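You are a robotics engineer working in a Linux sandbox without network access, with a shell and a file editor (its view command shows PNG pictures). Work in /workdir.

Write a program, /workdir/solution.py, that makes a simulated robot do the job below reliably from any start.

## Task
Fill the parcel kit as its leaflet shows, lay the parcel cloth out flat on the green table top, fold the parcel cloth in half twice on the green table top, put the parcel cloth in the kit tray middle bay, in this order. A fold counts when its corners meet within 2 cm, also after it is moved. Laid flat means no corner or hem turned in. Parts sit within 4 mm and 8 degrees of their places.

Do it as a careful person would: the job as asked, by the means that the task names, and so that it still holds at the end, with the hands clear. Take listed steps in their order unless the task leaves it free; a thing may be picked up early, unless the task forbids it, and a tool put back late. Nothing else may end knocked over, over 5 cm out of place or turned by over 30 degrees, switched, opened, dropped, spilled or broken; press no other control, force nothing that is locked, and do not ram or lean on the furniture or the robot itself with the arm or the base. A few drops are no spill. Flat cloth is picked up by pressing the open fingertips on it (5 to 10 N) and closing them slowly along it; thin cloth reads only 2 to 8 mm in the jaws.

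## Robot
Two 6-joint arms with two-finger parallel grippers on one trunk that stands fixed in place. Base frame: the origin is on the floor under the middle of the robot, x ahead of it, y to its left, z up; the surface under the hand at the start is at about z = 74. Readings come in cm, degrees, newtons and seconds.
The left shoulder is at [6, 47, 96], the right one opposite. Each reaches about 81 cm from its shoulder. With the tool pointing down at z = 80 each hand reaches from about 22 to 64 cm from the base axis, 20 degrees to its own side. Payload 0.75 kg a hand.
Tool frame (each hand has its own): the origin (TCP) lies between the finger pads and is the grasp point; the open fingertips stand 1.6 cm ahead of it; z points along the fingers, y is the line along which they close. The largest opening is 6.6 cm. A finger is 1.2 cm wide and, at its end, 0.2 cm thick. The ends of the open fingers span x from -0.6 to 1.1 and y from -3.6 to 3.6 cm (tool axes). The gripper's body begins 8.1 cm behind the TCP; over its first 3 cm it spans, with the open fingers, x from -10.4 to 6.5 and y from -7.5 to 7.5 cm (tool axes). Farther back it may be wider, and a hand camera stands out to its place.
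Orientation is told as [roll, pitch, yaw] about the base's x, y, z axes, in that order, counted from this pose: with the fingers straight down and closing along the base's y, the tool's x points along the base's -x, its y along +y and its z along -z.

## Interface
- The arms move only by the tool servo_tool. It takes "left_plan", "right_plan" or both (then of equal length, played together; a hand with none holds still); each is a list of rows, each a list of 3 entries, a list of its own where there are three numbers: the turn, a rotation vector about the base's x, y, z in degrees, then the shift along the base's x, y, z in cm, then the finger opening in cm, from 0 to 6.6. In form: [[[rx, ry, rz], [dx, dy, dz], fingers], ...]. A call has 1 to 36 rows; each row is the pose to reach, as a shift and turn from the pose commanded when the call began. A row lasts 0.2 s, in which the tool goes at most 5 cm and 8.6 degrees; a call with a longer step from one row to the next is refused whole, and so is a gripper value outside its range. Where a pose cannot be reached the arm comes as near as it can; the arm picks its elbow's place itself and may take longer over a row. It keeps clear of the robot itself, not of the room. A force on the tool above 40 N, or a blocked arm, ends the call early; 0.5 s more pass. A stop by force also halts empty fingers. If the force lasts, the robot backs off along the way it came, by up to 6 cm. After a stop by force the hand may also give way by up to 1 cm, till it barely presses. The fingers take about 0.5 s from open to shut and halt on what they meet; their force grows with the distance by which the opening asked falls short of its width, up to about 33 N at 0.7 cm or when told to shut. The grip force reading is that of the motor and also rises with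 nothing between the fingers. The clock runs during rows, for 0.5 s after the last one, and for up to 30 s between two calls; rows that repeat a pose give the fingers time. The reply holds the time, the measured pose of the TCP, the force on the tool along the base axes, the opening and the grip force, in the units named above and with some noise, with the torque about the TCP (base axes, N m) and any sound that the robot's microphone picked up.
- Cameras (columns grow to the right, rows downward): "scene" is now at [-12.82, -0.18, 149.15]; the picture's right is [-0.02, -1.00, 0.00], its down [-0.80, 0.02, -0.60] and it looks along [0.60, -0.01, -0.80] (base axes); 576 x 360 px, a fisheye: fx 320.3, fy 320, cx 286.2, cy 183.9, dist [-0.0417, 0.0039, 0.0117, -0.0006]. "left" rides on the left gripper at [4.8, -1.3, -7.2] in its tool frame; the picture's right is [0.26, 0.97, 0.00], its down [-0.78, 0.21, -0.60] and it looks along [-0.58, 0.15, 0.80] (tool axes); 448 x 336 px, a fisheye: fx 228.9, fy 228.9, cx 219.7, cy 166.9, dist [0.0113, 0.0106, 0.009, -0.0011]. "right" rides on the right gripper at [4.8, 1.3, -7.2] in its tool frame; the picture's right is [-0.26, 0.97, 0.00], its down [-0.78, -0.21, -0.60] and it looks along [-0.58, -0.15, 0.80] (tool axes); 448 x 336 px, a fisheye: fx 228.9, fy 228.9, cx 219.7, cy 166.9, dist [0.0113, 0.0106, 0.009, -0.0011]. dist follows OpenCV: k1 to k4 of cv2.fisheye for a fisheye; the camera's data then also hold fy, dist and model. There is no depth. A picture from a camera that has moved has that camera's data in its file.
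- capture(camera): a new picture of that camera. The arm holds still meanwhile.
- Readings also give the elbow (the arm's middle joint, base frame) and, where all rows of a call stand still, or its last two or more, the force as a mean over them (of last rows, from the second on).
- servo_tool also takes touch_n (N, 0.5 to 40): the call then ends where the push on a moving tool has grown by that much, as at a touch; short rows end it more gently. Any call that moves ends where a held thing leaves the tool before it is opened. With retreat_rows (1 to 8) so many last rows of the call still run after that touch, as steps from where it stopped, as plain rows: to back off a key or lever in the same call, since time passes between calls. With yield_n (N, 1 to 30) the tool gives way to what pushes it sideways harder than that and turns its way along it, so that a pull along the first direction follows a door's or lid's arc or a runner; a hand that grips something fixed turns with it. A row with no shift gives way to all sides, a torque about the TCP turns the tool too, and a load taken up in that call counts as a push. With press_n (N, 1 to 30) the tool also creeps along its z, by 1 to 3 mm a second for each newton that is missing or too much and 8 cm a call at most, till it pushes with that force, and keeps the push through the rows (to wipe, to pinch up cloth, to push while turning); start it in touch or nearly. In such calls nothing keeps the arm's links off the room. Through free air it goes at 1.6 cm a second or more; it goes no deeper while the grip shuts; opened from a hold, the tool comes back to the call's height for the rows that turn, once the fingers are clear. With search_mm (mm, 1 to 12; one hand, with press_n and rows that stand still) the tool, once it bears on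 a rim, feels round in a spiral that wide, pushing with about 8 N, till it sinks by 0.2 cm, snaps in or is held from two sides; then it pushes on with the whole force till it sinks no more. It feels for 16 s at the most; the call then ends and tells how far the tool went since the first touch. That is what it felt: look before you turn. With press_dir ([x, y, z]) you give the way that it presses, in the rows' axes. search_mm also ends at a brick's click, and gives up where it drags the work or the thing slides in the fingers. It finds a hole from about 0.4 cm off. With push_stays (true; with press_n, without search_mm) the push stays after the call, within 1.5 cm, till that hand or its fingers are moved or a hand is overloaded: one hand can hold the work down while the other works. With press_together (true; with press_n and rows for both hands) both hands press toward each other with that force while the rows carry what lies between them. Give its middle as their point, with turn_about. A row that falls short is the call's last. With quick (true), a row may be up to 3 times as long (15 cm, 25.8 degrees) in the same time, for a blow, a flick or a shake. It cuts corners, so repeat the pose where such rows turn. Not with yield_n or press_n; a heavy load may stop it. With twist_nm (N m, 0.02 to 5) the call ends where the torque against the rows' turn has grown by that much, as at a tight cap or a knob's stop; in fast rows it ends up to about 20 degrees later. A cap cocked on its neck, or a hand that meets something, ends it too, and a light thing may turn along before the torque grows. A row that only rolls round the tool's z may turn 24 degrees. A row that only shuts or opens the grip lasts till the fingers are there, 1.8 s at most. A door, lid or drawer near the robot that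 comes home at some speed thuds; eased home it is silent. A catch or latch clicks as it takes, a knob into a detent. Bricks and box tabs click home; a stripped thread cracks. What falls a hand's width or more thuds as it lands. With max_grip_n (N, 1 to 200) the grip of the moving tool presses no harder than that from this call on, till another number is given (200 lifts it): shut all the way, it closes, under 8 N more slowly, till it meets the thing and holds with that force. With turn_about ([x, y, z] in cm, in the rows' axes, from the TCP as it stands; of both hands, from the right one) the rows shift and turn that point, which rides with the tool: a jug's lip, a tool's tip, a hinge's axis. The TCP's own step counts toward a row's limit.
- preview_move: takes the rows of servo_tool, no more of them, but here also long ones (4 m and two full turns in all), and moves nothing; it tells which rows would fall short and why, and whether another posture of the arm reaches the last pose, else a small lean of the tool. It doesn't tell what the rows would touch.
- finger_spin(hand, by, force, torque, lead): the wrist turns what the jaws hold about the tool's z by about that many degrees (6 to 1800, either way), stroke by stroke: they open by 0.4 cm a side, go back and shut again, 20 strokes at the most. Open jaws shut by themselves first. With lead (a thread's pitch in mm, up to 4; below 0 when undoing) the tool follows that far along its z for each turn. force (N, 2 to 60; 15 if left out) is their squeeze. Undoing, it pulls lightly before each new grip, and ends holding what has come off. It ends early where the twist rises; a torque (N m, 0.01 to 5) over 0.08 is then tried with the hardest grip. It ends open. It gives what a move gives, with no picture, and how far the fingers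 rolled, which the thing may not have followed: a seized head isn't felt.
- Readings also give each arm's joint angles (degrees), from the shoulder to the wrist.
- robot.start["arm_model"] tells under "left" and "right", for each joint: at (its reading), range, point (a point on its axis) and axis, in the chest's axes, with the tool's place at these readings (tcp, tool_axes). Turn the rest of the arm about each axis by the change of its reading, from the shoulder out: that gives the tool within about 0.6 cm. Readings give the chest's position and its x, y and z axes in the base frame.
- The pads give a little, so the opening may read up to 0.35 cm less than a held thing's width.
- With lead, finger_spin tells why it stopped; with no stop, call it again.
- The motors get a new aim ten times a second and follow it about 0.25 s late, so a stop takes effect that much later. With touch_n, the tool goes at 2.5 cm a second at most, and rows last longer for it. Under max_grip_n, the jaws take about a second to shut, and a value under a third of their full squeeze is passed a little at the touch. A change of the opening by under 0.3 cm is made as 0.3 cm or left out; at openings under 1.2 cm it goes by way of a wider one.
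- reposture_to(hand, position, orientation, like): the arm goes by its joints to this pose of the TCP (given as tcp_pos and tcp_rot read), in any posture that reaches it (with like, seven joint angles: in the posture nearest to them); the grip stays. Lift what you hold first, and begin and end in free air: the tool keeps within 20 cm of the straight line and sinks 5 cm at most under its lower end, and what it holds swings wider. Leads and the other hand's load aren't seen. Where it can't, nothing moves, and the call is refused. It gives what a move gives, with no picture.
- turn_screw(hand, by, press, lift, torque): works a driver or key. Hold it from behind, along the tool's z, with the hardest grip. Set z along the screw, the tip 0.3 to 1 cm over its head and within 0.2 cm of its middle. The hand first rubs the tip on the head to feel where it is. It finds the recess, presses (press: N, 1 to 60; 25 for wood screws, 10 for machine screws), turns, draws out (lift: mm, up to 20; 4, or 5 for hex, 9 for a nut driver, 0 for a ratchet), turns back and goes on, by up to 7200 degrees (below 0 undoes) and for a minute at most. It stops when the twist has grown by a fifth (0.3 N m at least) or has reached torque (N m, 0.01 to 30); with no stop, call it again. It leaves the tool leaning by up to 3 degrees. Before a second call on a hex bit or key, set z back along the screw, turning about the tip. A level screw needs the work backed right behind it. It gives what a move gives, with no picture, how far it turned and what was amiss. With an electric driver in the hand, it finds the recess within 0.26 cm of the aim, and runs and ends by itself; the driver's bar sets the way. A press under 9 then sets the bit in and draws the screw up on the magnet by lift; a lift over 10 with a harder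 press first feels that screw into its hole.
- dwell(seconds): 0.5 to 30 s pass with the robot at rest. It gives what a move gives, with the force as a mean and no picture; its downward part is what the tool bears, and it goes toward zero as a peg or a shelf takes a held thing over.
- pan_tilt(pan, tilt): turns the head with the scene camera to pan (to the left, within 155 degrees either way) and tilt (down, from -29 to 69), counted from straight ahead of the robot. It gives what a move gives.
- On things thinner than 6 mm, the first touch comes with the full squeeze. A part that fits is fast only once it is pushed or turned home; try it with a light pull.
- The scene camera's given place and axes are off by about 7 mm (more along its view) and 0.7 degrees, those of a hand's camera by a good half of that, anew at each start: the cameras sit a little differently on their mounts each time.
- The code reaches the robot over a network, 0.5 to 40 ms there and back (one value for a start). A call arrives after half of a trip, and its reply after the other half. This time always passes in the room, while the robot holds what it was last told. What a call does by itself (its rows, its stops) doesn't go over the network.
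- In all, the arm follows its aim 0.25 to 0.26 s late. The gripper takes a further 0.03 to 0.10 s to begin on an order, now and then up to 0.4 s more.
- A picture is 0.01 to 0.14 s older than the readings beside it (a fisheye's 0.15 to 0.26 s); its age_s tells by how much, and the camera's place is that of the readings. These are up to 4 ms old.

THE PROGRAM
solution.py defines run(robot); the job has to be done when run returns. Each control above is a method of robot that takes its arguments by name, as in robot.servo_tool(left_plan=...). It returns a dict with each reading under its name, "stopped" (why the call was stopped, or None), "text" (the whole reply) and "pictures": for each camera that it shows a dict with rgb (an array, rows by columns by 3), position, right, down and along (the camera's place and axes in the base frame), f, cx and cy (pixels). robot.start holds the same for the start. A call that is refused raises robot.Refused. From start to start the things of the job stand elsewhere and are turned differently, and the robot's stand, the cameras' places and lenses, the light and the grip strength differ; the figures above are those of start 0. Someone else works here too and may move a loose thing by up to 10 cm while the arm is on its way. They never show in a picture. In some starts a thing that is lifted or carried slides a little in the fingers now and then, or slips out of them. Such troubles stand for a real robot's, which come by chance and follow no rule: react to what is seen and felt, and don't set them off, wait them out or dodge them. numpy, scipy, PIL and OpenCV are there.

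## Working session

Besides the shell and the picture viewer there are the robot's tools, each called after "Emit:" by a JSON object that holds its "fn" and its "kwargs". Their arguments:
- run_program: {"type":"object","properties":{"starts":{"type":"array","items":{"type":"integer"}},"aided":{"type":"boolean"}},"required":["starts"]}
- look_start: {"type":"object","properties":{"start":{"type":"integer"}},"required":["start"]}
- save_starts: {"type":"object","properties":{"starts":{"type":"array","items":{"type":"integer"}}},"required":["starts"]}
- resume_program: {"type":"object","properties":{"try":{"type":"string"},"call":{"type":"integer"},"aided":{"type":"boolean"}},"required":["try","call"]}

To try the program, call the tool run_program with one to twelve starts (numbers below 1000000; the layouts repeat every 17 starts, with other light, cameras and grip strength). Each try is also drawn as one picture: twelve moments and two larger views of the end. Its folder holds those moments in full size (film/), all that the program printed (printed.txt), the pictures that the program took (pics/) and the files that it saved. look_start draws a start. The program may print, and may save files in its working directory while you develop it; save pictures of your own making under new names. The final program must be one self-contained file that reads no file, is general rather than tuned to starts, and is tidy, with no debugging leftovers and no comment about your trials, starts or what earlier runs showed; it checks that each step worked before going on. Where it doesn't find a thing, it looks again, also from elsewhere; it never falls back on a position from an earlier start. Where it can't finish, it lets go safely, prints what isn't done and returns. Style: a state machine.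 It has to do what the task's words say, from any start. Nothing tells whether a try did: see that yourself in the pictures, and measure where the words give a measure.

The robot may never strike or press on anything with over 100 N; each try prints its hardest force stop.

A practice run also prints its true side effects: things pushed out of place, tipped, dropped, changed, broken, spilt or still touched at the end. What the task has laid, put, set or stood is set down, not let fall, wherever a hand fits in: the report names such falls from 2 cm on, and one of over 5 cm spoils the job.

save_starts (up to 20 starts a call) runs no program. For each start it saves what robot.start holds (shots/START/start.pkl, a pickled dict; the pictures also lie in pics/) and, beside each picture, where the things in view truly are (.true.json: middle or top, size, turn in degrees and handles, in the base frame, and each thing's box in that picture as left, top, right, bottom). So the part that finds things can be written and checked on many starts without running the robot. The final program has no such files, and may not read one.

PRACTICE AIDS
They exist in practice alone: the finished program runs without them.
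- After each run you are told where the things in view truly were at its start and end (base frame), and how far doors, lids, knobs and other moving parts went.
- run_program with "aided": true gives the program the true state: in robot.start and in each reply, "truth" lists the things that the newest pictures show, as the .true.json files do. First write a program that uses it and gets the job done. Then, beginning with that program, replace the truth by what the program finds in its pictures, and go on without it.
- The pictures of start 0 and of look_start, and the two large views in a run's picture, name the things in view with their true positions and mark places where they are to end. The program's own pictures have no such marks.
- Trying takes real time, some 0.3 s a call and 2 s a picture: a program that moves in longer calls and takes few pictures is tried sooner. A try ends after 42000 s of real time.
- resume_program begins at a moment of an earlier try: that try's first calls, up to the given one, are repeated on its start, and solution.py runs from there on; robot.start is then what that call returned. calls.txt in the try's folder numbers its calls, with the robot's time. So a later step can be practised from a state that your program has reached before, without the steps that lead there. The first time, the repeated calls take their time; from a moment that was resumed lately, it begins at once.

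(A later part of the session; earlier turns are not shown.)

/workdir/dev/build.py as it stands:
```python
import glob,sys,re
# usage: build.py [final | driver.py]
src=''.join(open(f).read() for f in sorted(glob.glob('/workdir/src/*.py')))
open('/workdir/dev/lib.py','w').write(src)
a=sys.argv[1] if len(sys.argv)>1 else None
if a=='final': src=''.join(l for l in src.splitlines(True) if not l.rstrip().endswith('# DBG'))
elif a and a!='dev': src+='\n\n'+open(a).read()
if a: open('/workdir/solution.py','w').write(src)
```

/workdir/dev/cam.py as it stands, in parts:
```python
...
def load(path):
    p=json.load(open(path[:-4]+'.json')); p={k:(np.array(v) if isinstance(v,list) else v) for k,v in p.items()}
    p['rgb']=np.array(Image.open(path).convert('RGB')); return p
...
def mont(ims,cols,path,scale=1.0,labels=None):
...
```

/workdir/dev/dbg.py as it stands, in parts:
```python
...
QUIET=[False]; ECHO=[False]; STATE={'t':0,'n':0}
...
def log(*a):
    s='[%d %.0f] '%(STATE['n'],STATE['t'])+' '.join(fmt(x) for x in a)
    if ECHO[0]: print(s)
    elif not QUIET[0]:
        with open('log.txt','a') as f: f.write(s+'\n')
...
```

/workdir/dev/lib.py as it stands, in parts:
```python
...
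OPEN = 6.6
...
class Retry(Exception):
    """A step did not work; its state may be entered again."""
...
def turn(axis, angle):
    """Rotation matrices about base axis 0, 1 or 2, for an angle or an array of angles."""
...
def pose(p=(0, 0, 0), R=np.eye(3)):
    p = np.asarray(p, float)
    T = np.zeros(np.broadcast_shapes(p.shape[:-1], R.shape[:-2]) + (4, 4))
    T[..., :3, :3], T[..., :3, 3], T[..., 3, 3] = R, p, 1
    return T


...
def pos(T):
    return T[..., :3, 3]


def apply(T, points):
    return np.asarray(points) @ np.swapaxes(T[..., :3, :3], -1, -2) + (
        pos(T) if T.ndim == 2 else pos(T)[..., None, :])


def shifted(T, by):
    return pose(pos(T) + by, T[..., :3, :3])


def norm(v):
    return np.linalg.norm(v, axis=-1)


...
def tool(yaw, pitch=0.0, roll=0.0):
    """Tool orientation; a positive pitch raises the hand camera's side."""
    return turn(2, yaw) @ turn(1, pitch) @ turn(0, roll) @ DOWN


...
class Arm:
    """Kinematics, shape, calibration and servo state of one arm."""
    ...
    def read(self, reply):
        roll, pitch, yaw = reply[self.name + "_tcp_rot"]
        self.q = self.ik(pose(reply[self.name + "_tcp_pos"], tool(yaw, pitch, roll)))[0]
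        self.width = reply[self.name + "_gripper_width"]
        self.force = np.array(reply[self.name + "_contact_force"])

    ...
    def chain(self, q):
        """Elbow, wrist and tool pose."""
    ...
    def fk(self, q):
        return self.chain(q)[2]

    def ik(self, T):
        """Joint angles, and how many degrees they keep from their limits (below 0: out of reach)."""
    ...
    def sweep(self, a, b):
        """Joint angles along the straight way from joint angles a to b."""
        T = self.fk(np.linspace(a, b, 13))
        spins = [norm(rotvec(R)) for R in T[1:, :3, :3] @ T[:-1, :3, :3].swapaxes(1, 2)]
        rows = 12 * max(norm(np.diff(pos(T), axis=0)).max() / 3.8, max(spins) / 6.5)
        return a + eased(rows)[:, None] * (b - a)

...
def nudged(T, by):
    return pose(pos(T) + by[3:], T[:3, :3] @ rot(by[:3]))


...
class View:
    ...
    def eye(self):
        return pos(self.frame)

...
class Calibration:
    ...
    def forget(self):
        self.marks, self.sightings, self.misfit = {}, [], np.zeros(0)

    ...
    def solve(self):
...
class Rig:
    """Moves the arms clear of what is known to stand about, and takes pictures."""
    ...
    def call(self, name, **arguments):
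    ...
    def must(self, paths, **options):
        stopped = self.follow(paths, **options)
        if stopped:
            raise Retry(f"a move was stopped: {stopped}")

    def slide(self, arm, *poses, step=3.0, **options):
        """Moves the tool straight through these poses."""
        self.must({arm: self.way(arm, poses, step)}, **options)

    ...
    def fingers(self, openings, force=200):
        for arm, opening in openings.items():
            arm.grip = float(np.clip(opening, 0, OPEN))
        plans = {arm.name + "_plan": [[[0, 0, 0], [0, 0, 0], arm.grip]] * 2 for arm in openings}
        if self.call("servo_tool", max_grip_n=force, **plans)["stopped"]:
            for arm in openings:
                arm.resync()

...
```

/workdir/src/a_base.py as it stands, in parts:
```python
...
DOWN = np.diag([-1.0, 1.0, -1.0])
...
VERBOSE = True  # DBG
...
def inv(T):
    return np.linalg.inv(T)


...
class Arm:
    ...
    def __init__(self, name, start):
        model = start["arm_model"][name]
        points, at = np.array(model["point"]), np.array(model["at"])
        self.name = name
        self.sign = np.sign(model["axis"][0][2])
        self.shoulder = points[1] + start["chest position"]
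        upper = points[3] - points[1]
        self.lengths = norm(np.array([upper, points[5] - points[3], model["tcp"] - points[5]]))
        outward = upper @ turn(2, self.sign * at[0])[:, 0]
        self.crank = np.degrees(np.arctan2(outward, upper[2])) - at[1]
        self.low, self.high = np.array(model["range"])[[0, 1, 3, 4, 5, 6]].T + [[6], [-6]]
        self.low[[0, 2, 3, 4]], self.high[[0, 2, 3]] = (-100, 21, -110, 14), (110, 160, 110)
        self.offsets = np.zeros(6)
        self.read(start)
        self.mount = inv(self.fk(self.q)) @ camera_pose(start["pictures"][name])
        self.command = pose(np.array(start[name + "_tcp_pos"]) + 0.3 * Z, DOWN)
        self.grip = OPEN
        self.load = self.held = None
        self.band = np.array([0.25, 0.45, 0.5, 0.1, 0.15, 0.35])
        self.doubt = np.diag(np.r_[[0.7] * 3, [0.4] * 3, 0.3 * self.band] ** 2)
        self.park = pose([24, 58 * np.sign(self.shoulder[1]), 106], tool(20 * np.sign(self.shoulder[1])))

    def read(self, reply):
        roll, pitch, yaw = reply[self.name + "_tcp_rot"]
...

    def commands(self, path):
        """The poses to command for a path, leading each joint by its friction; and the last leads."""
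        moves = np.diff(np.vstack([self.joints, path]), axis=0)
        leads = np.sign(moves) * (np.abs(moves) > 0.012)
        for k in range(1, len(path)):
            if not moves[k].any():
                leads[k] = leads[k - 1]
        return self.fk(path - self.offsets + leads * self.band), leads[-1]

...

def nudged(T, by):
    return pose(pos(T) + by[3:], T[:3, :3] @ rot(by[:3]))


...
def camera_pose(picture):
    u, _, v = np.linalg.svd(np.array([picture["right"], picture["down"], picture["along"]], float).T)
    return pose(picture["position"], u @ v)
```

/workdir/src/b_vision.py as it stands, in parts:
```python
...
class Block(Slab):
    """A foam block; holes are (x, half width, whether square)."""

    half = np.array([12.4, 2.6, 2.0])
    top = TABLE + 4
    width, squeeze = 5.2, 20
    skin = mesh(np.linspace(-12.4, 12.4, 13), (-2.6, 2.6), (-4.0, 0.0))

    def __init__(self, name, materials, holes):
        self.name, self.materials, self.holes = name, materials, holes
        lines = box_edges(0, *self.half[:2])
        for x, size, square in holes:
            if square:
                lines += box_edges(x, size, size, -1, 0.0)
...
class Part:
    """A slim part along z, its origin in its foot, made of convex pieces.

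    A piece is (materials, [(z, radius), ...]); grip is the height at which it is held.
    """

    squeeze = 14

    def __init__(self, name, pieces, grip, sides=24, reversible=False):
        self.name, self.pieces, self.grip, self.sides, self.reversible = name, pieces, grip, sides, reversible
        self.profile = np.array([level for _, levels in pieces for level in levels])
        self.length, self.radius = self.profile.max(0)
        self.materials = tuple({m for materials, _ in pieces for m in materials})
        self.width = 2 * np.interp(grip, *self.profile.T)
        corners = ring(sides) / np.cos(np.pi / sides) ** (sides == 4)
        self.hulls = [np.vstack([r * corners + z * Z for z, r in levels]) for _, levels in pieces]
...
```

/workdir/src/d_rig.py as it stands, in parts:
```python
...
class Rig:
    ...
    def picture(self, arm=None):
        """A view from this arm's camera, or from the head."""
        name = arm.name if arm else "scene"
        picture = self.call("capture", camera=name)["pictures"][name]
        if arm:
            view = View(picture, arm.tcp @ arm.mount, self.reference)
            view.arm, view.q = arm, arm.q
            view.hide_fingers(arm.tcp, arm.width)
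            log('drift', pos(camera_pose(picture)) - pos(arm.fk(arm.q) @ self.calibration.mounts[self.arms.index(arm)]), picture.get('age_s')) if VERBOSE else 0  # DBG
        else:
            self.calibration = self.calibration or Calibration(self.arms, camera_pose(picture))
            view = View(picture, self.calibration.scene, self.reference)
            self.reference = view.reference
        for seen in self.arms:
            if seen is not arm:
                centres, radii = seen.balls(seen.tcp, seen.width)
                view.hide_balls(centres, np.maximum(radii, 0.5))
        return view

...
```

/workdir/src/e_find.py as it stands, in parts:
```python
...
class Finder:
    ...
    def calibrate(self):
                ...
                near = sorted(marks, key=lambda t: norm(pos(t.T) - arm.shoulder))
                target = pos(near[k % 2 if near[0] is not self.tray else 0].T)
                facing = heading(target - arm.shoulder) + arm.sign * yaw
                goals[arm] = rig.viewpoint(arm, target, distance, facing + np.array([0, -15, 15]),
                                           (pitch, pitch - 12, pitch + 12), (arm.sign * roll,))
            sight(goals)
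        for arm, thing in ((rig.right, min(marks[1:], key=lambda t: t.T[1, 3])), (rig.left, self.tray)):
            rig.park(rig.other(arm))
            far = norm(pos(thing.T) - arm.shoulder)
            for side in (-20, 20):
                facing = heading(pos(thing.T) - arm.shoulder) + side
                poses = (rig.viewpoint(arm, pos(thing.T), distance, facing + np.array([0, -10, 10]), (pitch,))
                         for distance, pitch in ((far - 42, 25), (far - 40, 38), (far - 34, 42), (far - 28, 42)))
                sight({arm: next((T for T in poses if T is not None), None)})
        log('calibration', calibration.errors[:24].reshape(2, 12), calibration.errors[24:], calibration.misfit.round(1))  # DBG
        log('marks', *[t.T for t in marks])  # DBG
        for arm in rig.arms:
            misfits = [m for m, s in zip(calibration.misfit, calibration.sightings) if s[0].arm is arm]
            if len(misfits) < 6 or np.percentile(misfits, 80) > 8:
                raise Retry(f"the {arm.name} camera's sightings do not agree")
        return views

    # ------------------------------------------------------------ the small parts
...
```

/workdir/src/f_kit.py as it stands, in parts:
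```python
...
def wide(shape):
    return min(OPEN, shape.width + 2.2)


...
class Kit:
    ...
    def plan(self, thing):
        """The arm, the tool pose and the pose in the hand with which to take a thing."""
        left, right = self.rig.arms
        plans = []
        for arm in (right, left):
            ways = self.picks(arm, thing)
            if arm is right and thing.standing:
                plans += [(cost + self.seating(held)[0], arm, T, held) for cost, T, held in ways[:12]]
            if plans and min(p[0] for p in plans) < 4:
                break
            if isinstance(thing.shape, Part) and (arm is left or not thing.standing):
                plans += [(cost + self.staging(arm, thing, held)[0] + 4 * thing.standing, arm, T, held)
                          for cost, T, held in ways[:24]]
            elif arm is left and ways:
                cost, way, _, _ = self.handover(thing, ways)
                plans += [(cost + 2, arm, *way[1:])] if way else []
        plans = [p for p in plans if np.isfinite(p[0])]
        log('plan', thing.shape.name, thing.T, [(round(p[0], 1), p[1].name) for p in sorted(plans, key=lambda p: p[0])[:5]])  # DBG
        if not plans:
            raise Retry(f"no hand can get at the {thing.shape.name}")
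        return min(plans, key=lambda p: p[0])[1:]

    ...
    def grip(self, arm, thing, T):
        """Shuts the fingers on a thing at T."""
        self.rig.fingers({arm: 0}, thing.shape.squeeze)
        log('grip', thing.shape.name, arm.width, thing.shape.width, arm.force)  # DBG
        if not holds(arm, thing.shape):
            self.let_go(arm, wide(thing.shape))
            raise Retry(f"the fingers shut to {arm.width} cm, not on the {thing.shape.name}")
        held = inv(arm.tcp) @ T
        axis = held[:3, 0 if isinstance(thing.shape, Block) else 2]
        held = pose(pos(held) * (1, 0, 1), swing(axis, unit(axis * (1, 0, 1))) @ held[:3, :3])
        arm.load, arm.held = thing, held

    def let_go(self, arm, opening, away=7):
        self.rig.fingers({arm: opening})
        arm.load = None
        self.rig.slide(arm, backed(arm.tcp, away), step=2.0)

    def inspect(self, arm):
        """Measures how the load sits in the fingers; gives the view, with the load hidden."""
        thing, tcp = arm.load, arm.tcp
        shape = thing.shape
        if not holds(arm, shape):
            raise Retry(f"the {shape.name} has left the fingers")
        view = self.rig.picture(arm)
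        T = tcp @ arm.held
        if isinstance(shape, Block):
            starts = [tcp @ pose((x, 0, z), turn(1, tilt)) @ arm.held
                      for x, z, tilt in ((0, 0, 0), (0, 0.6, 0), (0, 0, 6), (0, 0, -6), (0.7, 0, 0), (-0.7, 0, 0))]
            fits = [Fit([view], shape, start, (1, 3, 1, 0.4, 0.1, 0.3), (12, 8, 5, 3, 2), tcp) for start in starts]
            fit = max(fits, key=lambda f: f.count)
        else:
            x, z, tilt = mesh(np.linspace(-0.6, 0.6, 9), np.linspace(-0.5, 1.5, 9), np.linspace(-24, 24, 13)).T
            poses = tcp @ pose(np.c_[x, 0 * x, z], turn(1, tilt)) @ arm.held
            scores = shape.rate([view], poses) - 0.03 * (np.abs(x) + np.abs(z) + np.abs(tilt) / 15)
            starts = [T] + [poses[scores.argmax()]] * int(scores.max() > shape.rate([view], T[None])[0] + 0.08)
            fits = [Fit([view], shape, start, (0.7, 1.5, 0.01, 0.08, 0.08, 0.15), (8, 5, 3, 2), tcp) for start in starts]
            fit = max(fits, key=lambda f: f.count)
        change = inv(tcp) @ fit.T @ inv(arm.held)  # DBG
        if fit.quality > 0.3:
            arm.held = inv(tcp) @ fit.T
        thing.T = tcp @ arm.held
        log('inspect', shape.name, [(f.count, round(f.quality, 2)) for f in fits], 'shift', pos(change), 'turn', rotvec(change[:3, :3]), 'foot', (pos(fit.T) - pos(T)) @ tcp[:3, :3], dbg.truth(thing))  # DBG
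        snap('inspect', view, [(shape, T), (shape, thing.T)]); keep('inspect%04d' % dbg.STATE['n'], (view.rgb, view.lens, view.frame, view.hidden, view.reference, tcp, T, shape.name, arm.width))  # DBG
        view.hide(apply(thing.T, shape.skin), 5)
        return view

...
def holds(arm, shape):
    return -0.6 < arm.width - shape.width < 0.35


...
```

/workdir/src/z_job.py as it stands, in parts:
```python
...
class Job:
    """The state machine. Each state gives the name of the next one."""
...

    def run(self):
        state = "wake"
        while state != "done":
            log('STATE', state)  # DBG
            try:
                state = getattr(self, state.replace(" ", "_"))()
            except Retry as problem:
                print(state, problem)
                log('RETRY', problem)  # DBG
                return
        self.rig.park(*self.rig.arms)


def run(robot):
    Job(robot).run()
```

```bash
cd /workdir && cat >> dev/dbg.py <<'E'
def _shared(G): return {k:v for k,v in G.items() if k in ('TRAY','BLACK','PINK','REEL','BOTTLE','CANDLE','WAX','SEAL','LEAFLET')}
def checkpoint(job,state,G):
    if ECHO[0] or QUIET[0]: return
    ids={id(v):k for k,v in _shared(G).items()};ids[id(job.rig.robot)]='robot'
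    class P(pickle.Pickler):
        def persistent_id(s,o):
            if isinstance(o,type) and G.get(o.__name__) is o: return 'class '+o.__name__
            return ids.get(id(o))
        def reducer_override(s,o):
            if type(o).__name__=='View': return (object.__new__,(type(o),),dict(o.__dict__,maps=None))
            return NotImplemented
    os.makedirs('keep',exist_ok=True)
    P(open('keep/ck%04d.pkl'%STATE['n'],'wb'),2).dump((job,state,dict(STATE)))
def restore(path,robot,G):
    class U(pickle.Unpickler):
        def persistent_load(s,k): return robot if k=='robot' else G[k[6:]] if k.startswith('class ') else G[k]
    job,state,st=U(open(path,'rb')).load();STATE.update(st)
    return job,state
def resumed(robot,G):
    """(job,state) if this run is a resume; dev/resume.json maps 'time' of the moment to a checkpoint"""
    import glob,json
    if robot.start.get('time',0)<1: return None
    best=None
    for d in open('/workdir/dev/resume.txt').read().split():
        for l in open(f'/workdir/runs/{d}/log.txt'):
            if ' CHECKPOINT ' in l:
                w=l.split();k=w.index('CHECKPOINT');miss=abs(float(w[k+2])-robot.start['left_tcp_pos'][0])+abs(float(w[k+3])-robot.start['right_tcp_pos'][1])+abs(float(w[k+4])-robot.start['time'])/20
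                if best is None or miss<=best[0]: best=(miss,f'/workdir/runs/{d}/keep/ck%04d.pkl'%int(w[k+1]))
    job,state=restore(best[1],robot,G);log('resumed',best)
    return job,state
def mark(job,state,G):
    log('STATE',state,'CHECKPOINT',STATE['n'],job.rig.left.fk(job.rig.left.q)[0,3],job.rig.right.fk(job.rig.right.q)[1,3],float(STATE['t']))
    checkpoint(job,state,G)
E
python3 - <<'E'
p='/workdir/src/z_job.py';s=open(p).read()
s=s.replace('''    def run(self):
        state = "wake"
''','''    def run(self, state="wake"):
''').replace("log('STATE', state)  # DBG","dbg.mark(self, state, globals())  # DBG")
s=s.replace('''    Job(robot).run()''','''    if (again := dbg.resumed(robot, globals())): return again[0].run(again[1])  # DBG
    Job(robot).run()''')
open(p,'w').write(s)
p='/workdir/src/e_find.py';s=open(p).read()
s=s.replace('''            far = norm(pos(thing.T) - arm.shoulder)
''','').replace('''for distance, pitch in ((far - 42, 25), (far - 40, 38), (far - 34, 42), (far - 28, 42)))''','''for distance in range(28, 65, 4) for pitch in (25, 35, 45))''')
s=s.replace('''                raise Retry(f"the {arm.name} camera's sightings do not agree")
''','''                raise Retry(f"the {arm.name} camera's sightings do not agree")
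        calibration.forget()
''')
open(p,'w').write(s)
E
cat > dev/d1.py <<'E'
def run(robot):
    import pickle
    rig=Rig(robot);D=[]
    Arm.learn=lambda *a:None
    for a in rig.arms: a.band*=0
    rig.call("pan_tilt", pan=-3, tilt=52)
    def rec(tag):
        D.append((tag,dbg.STATE['t'],[(a.q.copy(),a.ik(a.command)[0],a.force) for a in rig.arms]))
    rec('start')
    rng=np.random.default_rng(1)
    for k in range(14):
        big=k%2==0
        goals={}
        for a in rig.arms:
            sg=np.sign(a.shoulder[1])
            if big: a.goal=pose([rng.uniform(27,40),sg*rng.uniform(20,50),rng.uniform(92,100)],tool(rng.uniform(-60,60),rng.uniform(-10,25),rng.uniform(-15,15)))
            else: a.goal=nudged(a.goal,rng.normal(0,1,6)*(.3 if k%4==1 else 1.5))
            goals[a]=a.sweep(a.joints,a.ik(a.goal)[0])
        rig.must(goals);rec('move')
        for t in (.5,.5,1,2,4): rig.call('dwell',seconds=t);rec('dwell')
    pickle.dump(D,open('D.pkl','wb'))
    t=[t for t in robot.start['truth'] if t['name']=='pink foam block'][0]
    a=rig.left;a.offsets=np.array([0.16,0.4,-0.2,-1.87,2.,1.87])
    T=pose([36.93,27.92,77.8],tool(12.3))
    rig.must({a:a.sweep(a.joints,a.ik(shifted(T,14*Z))[0])})
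    for dx in (0,2.4):
        G=T@pose(dx*X);rig.slide(a,shifted(G,4*Z),G)
        for f in (3,6,10,15,20,200):
            rig.fingers({a:0},f);w=a.width;r=rig.call('dwell',seconds=1);print(dx,f,w,a.width,r['left_grip_force'])
            if f in(6,200): rig.call('capture',camera='left')
        rig.fingers({a:OPEN});rig.slide(a,shifted(G,4*Z))
E
python3 dev/build.py dev/d1.py
```

```text
(no output)
```

Emit:
{"fn": "run_program", "kwargs": {"starts": [0], "aided": true}}

```text
start 0: the program ran to its end; ended at 228 s after 120 calls; force stops 0; side effects: none; picture: runs/006_start0/film.png
truly, at the start (base frame, cm): black foam block middle [31.9, 47.0, 76.0], turned 25.0 degrees; pink foam block middle [37.4, 27.6, 76.0], turned -78.0 degrees; thread reel middle [31.7, 17.3, 77.1], turned -95.0 degrees; gum bottle middle [49.0, -13.1, 77.9], turned -147.0 degrees; gum bottle middle [25.4, 0.3, 77.9], turned 121.0 degrees; thread reel middle [44.3, 42.9, 77.1], turned 8.0 degrees; candle middle [20.9, 21.1, 78.2], turned -86.0 degrees; wax stick middle [23.5, 11.9, 74.8], turned -105.0 degrees; parcel seal middle [37.6, 17.2, 78.2], turned 145.0 degrees; wax stick middle [32.1, -0.3, 74.8], turned -114.0 degrees; candle middle [42.1, -8.7, 78.2], turned -118.0 degrees; parcel cloth middle [46.1, 7.1, 75.7], its own corners [[35.1, 14.5, 74.1], [46.9, 14.5, 74.1], [61.2, 4.0, 74.1], [42.1, -6.3, 74.1]], 32% lying open; green table top top [47.0, 0.0, 74.0], turned -90.0 degrees; kit tray middle bay top [34.0, -33.0, 74.4], turned -90.0 degrees; parcel kit leaflet middle [62.2, 37.2, 87.3], turned -89.0 degrees; kit tray middle [34.0, -33.0, 75.5], turned -90.0 degrees
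truly, at the end (base frame, cm): black foam block middle [31.9, 47.0, 76.0], turned 25.0 degrees; pink foam block middle [37.2, 27.7, 76.0], turned -78.0 degrees; thread reel middle [31.7, 17.3, 77.1], turned -95.0 degrees; gum bottle middle [49.0, -13.1, 77.9], turned -147.0 degrees; gum bottle middle [25.4, 0.3, 77.9], turned 121.0 degrees; thread reel middle [44.3, 42.9, 77.1], turned 8.0 degrees; candle middle [20.9, 21.1, 78.2], turned -86.0 degrees; wax stick middle [23.5, 11.9, 74.8], turned -105.0 degrees; parcel seal middle [37.6, 17.2, 78.2], turned 145.0 degrees; wax stick middle [32.1, -0.3, 74.8], turned -114.0 degrees; candle middle [42.1, -8.7, 78.2], turned -118.0 degrees; parcel cloth middle [46.1, 7.1, 75.7], its own corners [[35.1, 14.5, 74.1], [46.9, 14.5, 74.1], [61.2, 4.0, 74.1], [42.1, -6.3, 74.1]], 32% lying open; green table top top [47.0, 0.0, 74.0], turned -90.0 degrees; kit tray middle bay top [34.0, -33.0, 74.4], turned -90.0 degrees; kit tray middle [34.0, -33.0, 75.5], turned -90.0 degrees; parcel kit leaflet middle [62.2, 37.2, 87.3], turned -89.0 degrees
0 3 4.55 4.55 2.2
0 6 4.22 4.22 3.7
0 10 3.93 3.73 8.2
0 15 3.4 3.37 13.1
0 20 3.2 3.2 16.8
0 200 2.9 2.9 31.5
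2.4 3 4.72 4.55 1.9
2.4 6 4.22 4.19 3.7
2.4 10 3.93 3.73 7.1
2.4 15 3.43 3.37 13.7
2.4 20 3.17 3.17 17.2
2.4 200 2.9 2.9 31.4
```

```bash
cd /workdir && cat > dev/t7.py <<'E'
import pickle,numpy as np,sys
sys.path.insert(0,'/workdir/dev')
from cam import *
np.set_printoptions(suppress=True,linewidth=220,precision=2)
D=pickle.load(open('/workdir/runs/006_start0/D.pkl','rb'))
prev=None
for tag,t,A in D[:50]:
    q,qc,F=A[1]
    if tag!='dwell': print('dq',qc-prev if prev is not None else '')
    if tag!='dwell' or True: print('   %.1f'%t,q-qc)
    prev=qc
import glob
mont([load(f)['rgb'] for f in sorted(glob.glob('/workdir/runs/006_start0/pics/*left.png'))[-4:-2]],2,'/workdir/pics/a.png',1.3)
E
python3 dev/t7.py
```

```text
dq 
   1.1 [-0.04  1.13 -1.25  0.01  1.62 -0.45]
dq [-38.1  -21.56  43.56  16.54 -17.48  13.8 ]
   4.2 [ 0.15  0.78 -0.72 -0.16  1.21 -0.59]
   5.2 [ 0.14  0.76 -0.69 -0.16  1.2  -0.6 ]
   6.2 [ 0.14  0.72 -0.65 -0.15  1.17 -0.51]
   7.8 [ 0.13  0.7  -0.62 -0.15  1.16 -0.52]
   10.3 [ 0.1   0.66 -0.56 -0.15  1.16 -0.55]
   14.8 [ 0.07  0.57 -0.47 -0.15  1.14 -0.49]
dq [ 0.63 -0.29 -0.25  0.03  0.11  0.75]
   16.1 [-0.2   0.85 -0.26 -0.13  1.49 -0.41]
   17.1 [-0.2   0.88 -0.34 -0.13  1.53 -0.39]
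   18.2 [-0.2   0.83 -0.31 -0.09  1.46 -0.4 ]
   19.7 [-0.18  0.87 -0.43 -0.2   1.52 -0.43]
   22.2 [-0.18  0.84 -0.49 -0.17  1.51 -0.41]
   26.7 [-0.16  0.75 -0.52 -0.14  1.53 -0.37]
dq [ 16.97   7.22 -10.05  -3.95  10.25 -69.3 ]
   30.7 [-0.32 -0.   -0.09  0.1   1.28 -0.04]
   31.7 [-0.31  0.02 -0.14  0.1   1.3  -0.03]
   32.7 [-0.31 -0.03 -0.11  0.1   1.22 -0.04]
   34.2 [-0.27  0.03 -0.2   0.09  1.27 -0.09]
   36.7 [-0.25  0.11 -0.32  0.09  1.3  -0.06]
   41.3 [-0.2   0.12 -0.39  0.08  1.27 -0.12]
dq [-0.21 -0.16  0.26  0.99 -0.13 -1.72]
   42.6 [-0.    0.3  -0.65 -0.14  1.35  0.42]
   43.6 [ 0.01  0.31 -0.66 -0.14  1.36  0.44]
   44.6 [ 0.01  0.31 -0.66 -0.14  1.36  0.44]
   46.2 [ 0.01  0.31 -0.66 -0.14  1.36  0.44]
   48.7 [ 0.03  0.31 -0.64 -0.14  1.33  0.45]
   53.2 [ 0.03  0.31 -0.64 -0.14  1.33  0.45]
dq [ 12.93   1.49  -4.94 -13.45  12.66   5.18]
   56.3 [-0.38  0.13 -0.28  0.45  1.15 -0.81]
   57.4 [-0.37  0.08 -0.23  0.45  1.05 -0.8 ]
   58.4 [-0.37  0.1  -0.28  0.45  1.08 -0.8 ]
   59.9 [-0.37  0.12 -0.33  0.45  1.11 -0.8 ]
   62.4 [-0.35  0.18 -0.44  0.36  1.16 -0.79]
   66.9 [-0.33  0.23 -0.53  0.37  1.2  -0.77]
dq [ 0.51 -0.64  0.19  0.33  0.51  0.75]
   68.3 [-0.48  0.89 -0.77  0.2   1.41 -1.17]
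   69.3 [-0.48  0.82 -0.71  0.2   1.33 -1.17]
   70.3 [-0.47  0.83 -0.75  0.2   1.35 -1.16]
   71.8 [-0.44  0.84 -0.78  0.17  1.37 -1.23]
   74.3 [-0.41  0.85 -0.81  0.18  1.4  -1.2 ]
   78.9 [-0.41  0.8  -0.81  0.18  1.34 -1.2 ]
dq [-46.52  -3.84   8.61   0.51  -6.63  25.86]
   83.0 [ 0.19  1.07 -0.91  0.09  1.28 -0.73]
   84.0 [ 0.19  1.07 -0.91  0.09  1.28 -0.73]
   85.0 [ 0.19  1.05 -0.9   0.09  1.29 -0.73]
   86.6 [ 0.17  1.03 -0.88  0.09  1.29 -0.74]
   89.1 [ 0.14  0.98 -0.84  0.11  1.29 -0.68]
   93.6 [ 0.14  0.94 -0.75  0.11  1.26 -0.68]
dq [-0.59 -0.09 -2.67 -0.17  4.27 -0.14]
   94.9 [ 0.2   1.03 -0.34  0.27  1.33 -0.55]
   96.0 [ 0.17  0.95 -0.31  0.29  1.24 -0.56]
   97.0 [ 0.17  0.96 -0.36  0.29  1.28 -0.56]
   98.5 [ 0.19  0.9  -0.38  0.25  1.28 -0.52]
   101.0 [ 0.18  0.92 -0.49  0.25  1.37 -0.53]
   105.5 [ 0.13  0.87 -0.61  0.27  1.41 -0.56]
dq [15.89 -1.94  1.81 -3.29 -7.7   4.94]
   109.7 [-0.29  1.15 -1.15  0.38  1.48 -0.92]
```

```bash
cd /workdir && cat > dev/t8.py <<'E'
import sys,pickle; sys.path.insert(0,'/workdir/dev')
from lib import *
for s in (0,7,10):
  L=pickle.load(open(f'/workdir/runs/003_start{s}/log.pkl','rb'));st=L[0]['st']
  for h in ('left','right'):
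    a=Arm(h,st);A=[];b=[];d=[];E=[];dq=[];A2=[];b2=[]
    for e in L[1:25]:
        a.read(e['st']);qj=np.array(e['st'][h+'_joint angles'])[[0,1,3,4,5,6]];T=a.fk(a.q)
        d.append(pos(T)-pos(a.fk(qj)));dq.append(a.q-qj)
        if h in e['pics']: A.append(np.hstack([T[:3,:3],np.eye(3)]));b.append(e['pics'][h]['position']-pos(T));b2.append(e['pics'][h]['position']-pos(a.fk(qj)))
        if 'cmd' in e: E.append(a.q-a.ik(pose(*e['cmd'][h]))[0])
    x=np.linalg.lstsq(np.vstack(A),np.concatenate(b),rcond=None)[0];x2=np.linalg.lstsq(np.vstack(A),np.concatenate(b2),rcond=None)[0]
    print(s,h,'tcp-fk',np.mean(d,0),np.std(d,0),'cam-tcp',x,(np.vstack(A)@x-np.concatenate(b)).std().round(3),'cam-fk',x2[3:])
    print('     q-qj',np.mean(dq,0),'q-qc mean',np.mean(E,0),'sd',np.std(E,0), st[h+'_tcp_rot'])
D=pickle.load(open('/workdir/runs/006_start0/D.pkl','rb'))
for k in (0,1):
    E=np.array([A[k][0]-A[k][1] for tag,t,A in D if tag=='move']);print(E.mean(0),E.std(0))
E
python3 dev/t8.py; sed -n 1,30p runs/003_start0/solution.py 2>/dev/null | head -5; ls runs/003_start0
```

```text
0 left tcp-fk [0.   0.01 0.01] [0.03 0.02 0.02] cam-tcp [ 4.84 -1.27 -7.25 -0.01 -0.03 -0.04] 0.016 cam-fk [-0.01 -0.01 -0.02]
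     q-qj [ 0.   -0.03  0.02 -0.03 -0.01  0.04] q-qc mean [ 0.04 -0.29  0.09  0.02  0.29  0.27] sd [0.38 0.37 0.45 0.73 0.47 0.82] [0.7, 0.9, -0.2]
0 right tcp-fk [-0.   -0.    0.01] [0.03 0.02 0.02] cam-tcp [ 4.84  1.28 -7.27 -0.18  0.1  -0.06] 0.014 cam-fk [-0.19  0.1  -0.03]
     q-qj [ 0.01 -0.03  0.01 -0.01 -0.01  0.08] q-qc mean [-0.38 -0.76 -0.16  0.52  0.88 -0.18] sd [0.39 0.39 0.47 0.73 0.68 0.92] [-1.0, 0.9, 0.4]
7 left tcp-fk [ 0.  0. -0.] [0.02 0.02 0.03] cam-tcp [ 4.84 -1.28 -7.25  0.02  0.02 -0.03] 0.014 cam-fk [ 0.02  0.01 -0.06]
     q-qj [ 0.   -0.01  0.01 -0.02 -0.02  0.06] q-qc mean [-0.12 -0.54 -0.16  0.21  0.71  0.23] sd [0.44 0.44 0.56 0.83 0.61 0.9 ] [1.0, 0.7, -0.3]
7 right tcp-fk [ 0.01 -0.01  0.  ] [0.02 0.02 0.02] cam-tcp [ 4.82  1.29 -7.24  0.11 -0.09 -0.03] 0.015 cam-fk [ 0.1  -0.09 -0.  ]
     q-qj [-0.01 -0.02  0.01 -0.01 -0.03  0.07] q-qc mean [-0.17 -0.62 -0.08  0.44  0.67 -0.15] sd [0.46 0.41 0.4  0.72 0.53 0.86] [-0.8, 0.9, 0.1]
10 left tcp-fk [0.01 0.01 0.01] [0.02 0.02 0.03] cam-tcp [ 4.83 -1.28 -7.26 -0.01  0.02 -0.05] 0.015 cam-fk [-0.01  0.03 -0.03]
     q-qj [-0.01 -0.02  0.   -0.02 -0.01  0.05] q-qc mean [-0.03 -0.12 -0.35  0.2   0.59  0.29] sd [0.41 0.39 0.5  0.73 0.56 0.85] [0.7, 0.9, -0.2]
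10 right tcp-fk [0.02 0.01 0.01] [0.02 0.01 0.03] cam-tcp [ 4.83  1.28 -7.24  0.17  0.12 -0.03] 0.015 cam-fk [0.18 0.13 0.02]
     q-qj [ 0.02 -0.   -0.02 -0.03 -0.02  0.07] q-qc mean [-0.35 -0.52 -0.18  0.53  0.87 -0.32] sd [0.35 0.43 0.46 0.61 0.56 0.81] [-1.0, 0.8, 0.3]
[ 0.18  0.5  -0.46  0.05  0.91 -0.23] [0.27 0.41 0.41 0.26 0.2  0.28]
[-0.15  0.61 -0.62  0.07  1.4  -0.55] [0.23 0.39 0.35 0.21 0.15 0.4 ]
import sys; sys.path.insert(0,'/workdir/dev')
import numpy as np, time, pickle
from kin import *
def run(robot):
    st=robot.start
calls.txt
film
film.png
log.pkl
pics
printed.txt
solution.py
```

```bash
cd /workdir && cat > dev/t8.py <<'E'
import sys,pickle; sys.path.insert(0,'/workdir/dev')
from lib import *
def grav(a,q):
    el,wr,T=a.chain(q);hand=apply(T,(-.5,0,-11))
    yaw=turn(2,a.sign*q[0]);fo=yaw@turn(1,q[1]+q[2])
    ax=[yaw[:,1],yaw[:,1],a.sign*fo[:,2],(fo@turn(2,a.sign*q[3]))[:,1],a.sign*T[:3,2]]
    pt=[a.shoulder,el,wr,wr,wr]
    ms=[(0,(a.shoulder+el)/2,.8),(1,(el+wr)/2,.73),(2,wr,.12),(4,hand,.75)]
    return np.r_[0,[sum(ax[i]@np.cross(c-pt[i],[0,0,-9.81*w]) for j,c,w in ms if j>=i)/100 for i in range(5)]]
def fit(a,rec,tag):
    rows=[];y=[];J=[]
    for (q0,c0),(q,c) in zip(rec,rec[1:]):
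        C=a.fk(c);G=np.array([(a.ik(nudged(C,.01*e))[0]-c)/.01 for e in np.eye(6)]).T
        s=np.sign(q-q0);g=grav(a,q)
        for j in range(6):
            if abs(q-q0)[j]>.3 and abs(c-c0)[j]>1.5:
                rows.append(np.r_[G[j],-s[j]*np.eye(6)[j],g[j]*np.eye(6)[j],-s[j]*abs(g[j])*np.eye(6)[j]]);y.append((q-c)[j]);J.append(j)
    A=np.array(rows);y=np.array(y);J=np.array(J)
    for n in (12,18,24):
        x=np.linalg.solve(A[:,:n].T@A[:,:n]+.003*np.eye(n),A[:,:n].T@y);r=y-A[:,:n]@x
        if n==18 or tag[0]==0: print(tag,n,'rms',np.array([r[J==j].std() for j in range(6)]),*x.reshape(-1,6))
for s in (0,7,10):
  L=pickle.load(open(f'/workdir/runs/003_start{s}/log.pkl','rb'));st=L[0]['st']
  for h in ('left','right'):
    a=Arm(h,st);rec=[]
    for e in L[1:]:
        if 'cmd' in e and h+'_tcp_pos' in e['st']: a.read(e['st']);rec.append((a.q,a.ik(pose(*e['cmd'][h]))[0]))
    fit(a,rec,(s,h))
print(grav(a,rec[0][0]),grav(a,rec[5][0]))
D=pickle.load(open('/workdir/runs/006_start0/D.pkl','rb'))
for k,h in enumerate(('left','right')):
    fit(Arm(h,st),[A[k][:2] for tag,t,A in D if tag!='dwell'],('D',h))
E
python3 dev/t8.py
```

```text
(0, 'left') 12 rms [0.15 0.19 0.19 0.3  0.12 0.32] [ 0.62 -0.84 -0.02  0.03 -0.08  0.47] [0.23 0.25 0.39 0.28 0.14 0.47]
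(0, 'left') 18 rms [0.12 0.14 0.21 0.2  0.12 0.23] [ 0.73 -0.94  0.08  0.03 -0.13  0.69] [0.22 0.42 0.41 0.16 0.1  0.46] [ 0.    0.11  0.15  1.16  0.32 -0.32]
(0, 'left') 24 rms [0.11 0.12 0.19 0.18 0.1  0.22] [ 0.74 -0.94  0.03 -0.01 -0.09  0.72] [ 0.26 -0.12  3.53  0.06  0.02  0.48] [ 0.    0.16  0.12  0.52 -0.09 -0.24] [ 0.    0.12 -0.96  1.23  0.81 -0.21]
(0, 'right') 12 rms [0.14 0.24 0.16 0.18 0.3  0.24] [-1.04 -0.7  -0.    0.05  0.01  0.77] [0.19 0.35 0.38 0.22 0.11 0.44]
(0, 'right') 18 rms [0.15 0.18 0.15 0.08 0.2  0.17] [-1.14 -0.82 -0.07  0.06  0.05  1.06] [0.18 0.42 0.39 0.1  0.04 0.43] [ 0.    0.13  0.19  0.72  1.49 -0.75]
(0, 'right') 24 rms [0.15 0.15 0.14 0.08 0.18 0.17] [-1.15 -0.81 -0.06  0.07  0.04  1.06] [ 0.19 -0.06  1.31  0.1   0.13  0.42] [ 0.    0.14  0.19  0.77  1.86 -0.69] [ 0.    0.11 -0.28 -0.02 -0.86 -0.65]
(7, 'left') 18 rms [0.27 0.29 0.35 0.14 0.16 0.32] [ 0.95 -0.86 -0.03 -0.   -0.1   0.9 ] [0.21 0.41 0.36 0.05 0.24 0.37] [ 0.    0.14  0.09  1.55 -0.8  -2.24]
(7, 'right') 18 rms [0.25 0.29 0.16 0.1  0.22 0.2 ] [-0.97 -0.92 -0.02 -0.01  0.11  0.89] [0.32 0.35 0.39 0.2  0.03 0.38] [0.   0.16 0.14 1.03 1.43 0.69]
(10, 'left') 18 rms [0.15 0.21 0.24 0.18 0.14 0.21] [ 0.88 -0.87 -0.01  0.18 -0.2   0.82] [0.24 0.47 0.47 0.15 0.17 0.45] [ 0.    0.1   0.18  1.41 -0.04  0.17]
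(10, 'right') 18 rms [0.13 0.29 0.12 0.05 0.12 0.18] [-1.05 -0.68 -0.03  0.05  0.09  0.84] [0.17 0.31 0.51 0.12 0.13 0.4 ] [0.   0.11 0.16 0.5  1.07 1.82]
[ 0.    3.99  3.22 -0.04 -0.13  0.  ] [ 0.    3.93  3.23 -0.04 -0.14  0.  ]
('D', 'left') 18 rms [0.12 0.12 0.12 0.16 0.14 0.12] [ 0.1   0.05  0.17  0.11 -0.13  0.46] [0.23 0.43 0.51 0.27 0.11 0.24] [ 0.    0.13  0.18 -0.2   1.6  -0.58]
('D', 'right') 18 rms [0.06 0.08 0.09 0.07 0.08 0.15] [-0.2   0.04 -0.43 -0.09 -0.03  0.81] [0.27 0.57 0.42 0.14 0.08 0.31] [0.   0.22 0.07 0.72 0.41 0.06]
```

```bash
cd /workdir && python3 - <<'E'
p='/workdir/src/a_base.py';s=open(p).read()
a=s.index("        self.mount = inv(");b=s.index("        self.park =")
s=s[:a]+'''        mount = inv(self.fk(self.q)) @ camera_pose(start["pictures"][name])
        self.mount = pose((4.83, 1.28 * np.sign(mount[1, 3]), -7.25), mount[:3, :3])
        self.command = pose(np.array(start[name + "_tcp_pos"]) + 0.9 * Z, DOWN)
        self.grip = OPEN
        self.load = self.held = None
        # Per joint: friction's dead band, sag per N m of weight, and what else it trails by just here.
        self.trail = np.array([[0.23, 0.43, 0.43, 0.14, 0.11, 0.38], [0, 0.14, 0.15, 0.9, 0.9, 0], [0] * 6])
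        self.doubt = np.diag(np.r_[[0.3] * 6, 0.25 * self.trail[0], [0, 0.04, 0.04, 0.4, 0.4, 0.4], [0.1] * 6] ** 2)
'''+s[b:]
a=s.index("    def commands(self");b=s.index("def nudged")
s=s[:a]+'''    def weight(self, q):
        """The torque of the arm's weight on each joint."""
        elbow, wrist, T = self.chain(q)
        yaw = turn(2, self.sign * q[..., 0])
        forearm = yaw @ turn(1, q[..., 1] + q[..., 2])
        masses = (((self.shoulder + elbow) / 2, 0.8), ((elbow + wrist) / 2, 0.73), (wrist, 0.12),
                  (apply(T, [[-0.5, 0, -11]])[..., 0, :], 0.75))
        joints = ((yaw[..., 1], self.shoulder, 0), (yaw[..., 1], elbow, 1), (self.sign * forearm[..., 2], wrist, 3),
                  ((forearm @ turn(2, self.sign * q[..., 3]))[..., 1], wrist, 3), (self.sign * T[..., :3, 2], wrist, 3))
        torques = [sum(-0.0981 * mass * np.cross(axis, centre - point)[..., 2] for centre, mass in masses[first:])
                   for axis, point, first in joints]
        return np.stack([0 * torques[0]] + torques, -1)

    def commands(self, path):
        """The poses to command for a path, leading each joint by what it trails; and the last leads."""
        moves = np.diff(np.vstack([self.joints, path]), axis=0)
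        leads = np.sign(moves) * (np.abs(moves) > 0.012)
        for k in range(1, len(path)):
            if not moves[k].any():
                leads[k] = leads[k - 1]
        kept = np.r_[np.ones(18), [np.exp(-np.abs(moves).sum(0).max() / 40)] * 6]
        self.trail[2] *= kept[18:]
        self.doubt = self.doubt * np.outer(kept, kept) + np.diag(0.012 * (1 - kept ** 2))
        band, sag, rest = self.trail
        return self.fk(path - self.offsets + leads * band - sag * self.weight(path) - rest), leads[-1]

    def learn(self, leads, moved):
        """Updates the supposed command and the trailing from where a free move came to rest."""
        q = self.ik(self.command)[0]
        slopes = [(self.ik(nudged(self.command, 0.01 * e))[0] - q) / 0.01 for e in np.eye(6)]
        factors = np.array([-leads, self.weight(self.joints), np.ones(6)])
        H = np.hstack([np.array(slopes).T] + [np.diag(f) for f in factors])
        noise = np.diag(np.where(leads * moved > 0.03, 0.05, 1.5 * self.trail[0]) ** 2)
        miss = self.q - q - (factors * self.trail).sum(0)
        spread = H @ self.doubt @ H.T + noise
        log('learn', self.name, miss, 'band', self.trail[0], 'sag', self.trail[1], 'F', self.force) if VERBOSE else 0  # DBG
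        if miss @ inv(spread) @ miss > 60:
            self.doubt[:6, :6] += 0.05 * np.eye(6)
            return
        gain = self.doubt @ H.T @ inv(spread)
        self.command = nudged(self.command, gain[:6] @ miss)
        self.trail += (gain[6:] @ miss).reshape(3, 6)
        self.trail[0] = np.clip(self.trail[0], 0.02, 1.0)
        self.doubt += np.diag([1e-5] * 6 + [1e-4] * 6 + [0] * 6 + [3e-4] * 6) - gain @ H @ self.doubt

    def resync(self):
        """After a stop the command is only known to be near the reading."""
        self.command = self.fk(self.q - self.trail[1] * self.weight(self.joints))
        self.doubt[:6], self.doubt[:, :6] = 0, 0
        self.doubt[:6, :6] = np.diag([1.5] * 3 + [0.8] * 3) ** 2


'''+s[b:]
open(p,'w').write(s)
p='/workdir/src/b_vision.py';s=open(p).read()
s=s.replace("width, squeeze = 5.2, 20","width, squeeze, give = 5.2, 10, 2.4").replace("    squeeze = 14\n","    squeeze, give = 14, 0.6\n")
open(p,'w').write(s)
p='/workdir/src/f_kit.py';s=open(p).read()
s=s.replace("return -0.6 < arm.width","return -shape.give < arm.width").replace("(1, 3, 1, 0.4, 0.1, 0.3), (12","(2, 3, 1.5, 0.4, 0.2, 0.3), (12")
s=s.replace('''            self.let_go(arm, wide(thing.shape))
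            raise Retry(f"the fingers shut to {arm.width} cm, not on the {thing.shape.name}")''','''            width = arm.width
            self.let_go(arm, wide(thing.shape))
            raise Retry(f"the fingers shut to {width} cm, not on the {thing.shape.name}")''')
s=s.replace("[(round(p[0], 1), p[1].name)","[(round(float(p[0]), 1), p[1].name)")
open(p,'w').write(s)
p='/workdir/src/d_rig.py';s=open(p).read()
s=''.join(l for l in s.splitlines(True) if "log('drift'" not in l)
open(p,'w').write(s)
E
python3 dev/build.py dev && cd dev && python3 -c "import lib"
```

```text
(no output)
```

Emit:
{"fn": "run_program", "kwargs": {"starts": [0], "aided": true}}

```text
start 0: the program ran to its end; ended at 390 s after 198 calls; force stops 0; side effects: none; picture: runs/007_start0/film.png
truly, at the start (base frame, cm): black foam block middle [31.9, 47.0, 76.0], turned 25.0 degrees; pink foam block middle [37.4, 27.6, 76.0], turned -78.0 degrees; thread reel middle [31.7, 17.3, 77.1], turned -95.0 degrees; gum bottle middle [49.0, -13.1, 77.9], turned -147.0 degrees; gum bottle middle [25.4, 0.3, 77.9], turned 121.0 degrees; thread reel middle [44.3, 42.9, 77.1], turned 8.0 degrees; candle middle [20.9, 21.1, 78.2], turned -86.0 degrees; wax stick middle [23.5, 11.9, 74.8], turned -105.0 degrees; parcel seal middle [37.6, 17.2, 78.2], turned 145.0 degrees; wax stick middle [32.1, -0.3, 74.8], turned -114.0 degrees; candle middle [42.1, -8.7, 78.2], turned -118.0 degrees; parcel cloth middle [46.1, 7.1, 75.7], its own corners [[35.1, 14.5, 74.1], [46.9, 14.5, 74.1], [61.2, 4.0, 74.1], [42.1, -6.3, 74.1]], 32% lying open; green table top top [47.0, 0.0, 74.0], turned -90.0 degrees; kit tray middle bay top [34.0, -33.0, 74.4], turned -90.0 degrees; parcel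 kit leaflet middle [62.2, 37.2, 87.3], turned -89.0 degrees; kit tray middle [34.0, -33.0, 75.5], turned -90.0 degrees
truly, at the end (base frame, cm): black foam block middle [34.1, -20.5, 76.4], turned -90.0 degrees; pink foam block middle [33.8, -45.4, 76.4], turned 90.0 degrees; thread reel middle [43.0, -20.5, 77.5], turned -124.0 degrees; gum bottle middle [31.1, -20.5, 78.3], turned -132.0 degrees; gum bottle middle [37.0, -20.5, 78.3], turned 91.0 degrees; thread reel middle [25.0, -20.4, 77.5], turned -87.0 degrees; candle middle [20.9, 21.1, 78.2], turned -86.0 degrees; wax stick middle [23.5, 11.9, 74.8], turned -105.0 degrees; parcel seal middle [37.6, 17.2, 78.2], turned 145.0 degrees; wax stick middle [32.1, -0.3, 74.8], turned -114.0 degrees; candle middle [43.3, -45.5, 78.6], turned -162.0 degrees; parcel cloth middle [46.1, 7.1, 75.7], its own corners [[35.1, 14.5, 74.1], [46.9, 14.5, 74.1], [61.2, 4.0, 74.1], [42.1, -6.3, 74.1]], 32% lying open; green table top top [47.0, 0.0, 74.0], turned -90.0 degrees; kit tray middle bay top [34.0, -33.0, 74.4], turned -90.0 degrees; kit tray middle [34.0, -33.0, 75.5], turned -90.0 degrees; parcel kit leaflet middle [62.2, 37.2, 87.3], turned -89.0 degrees
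take the candle is not where it was
```

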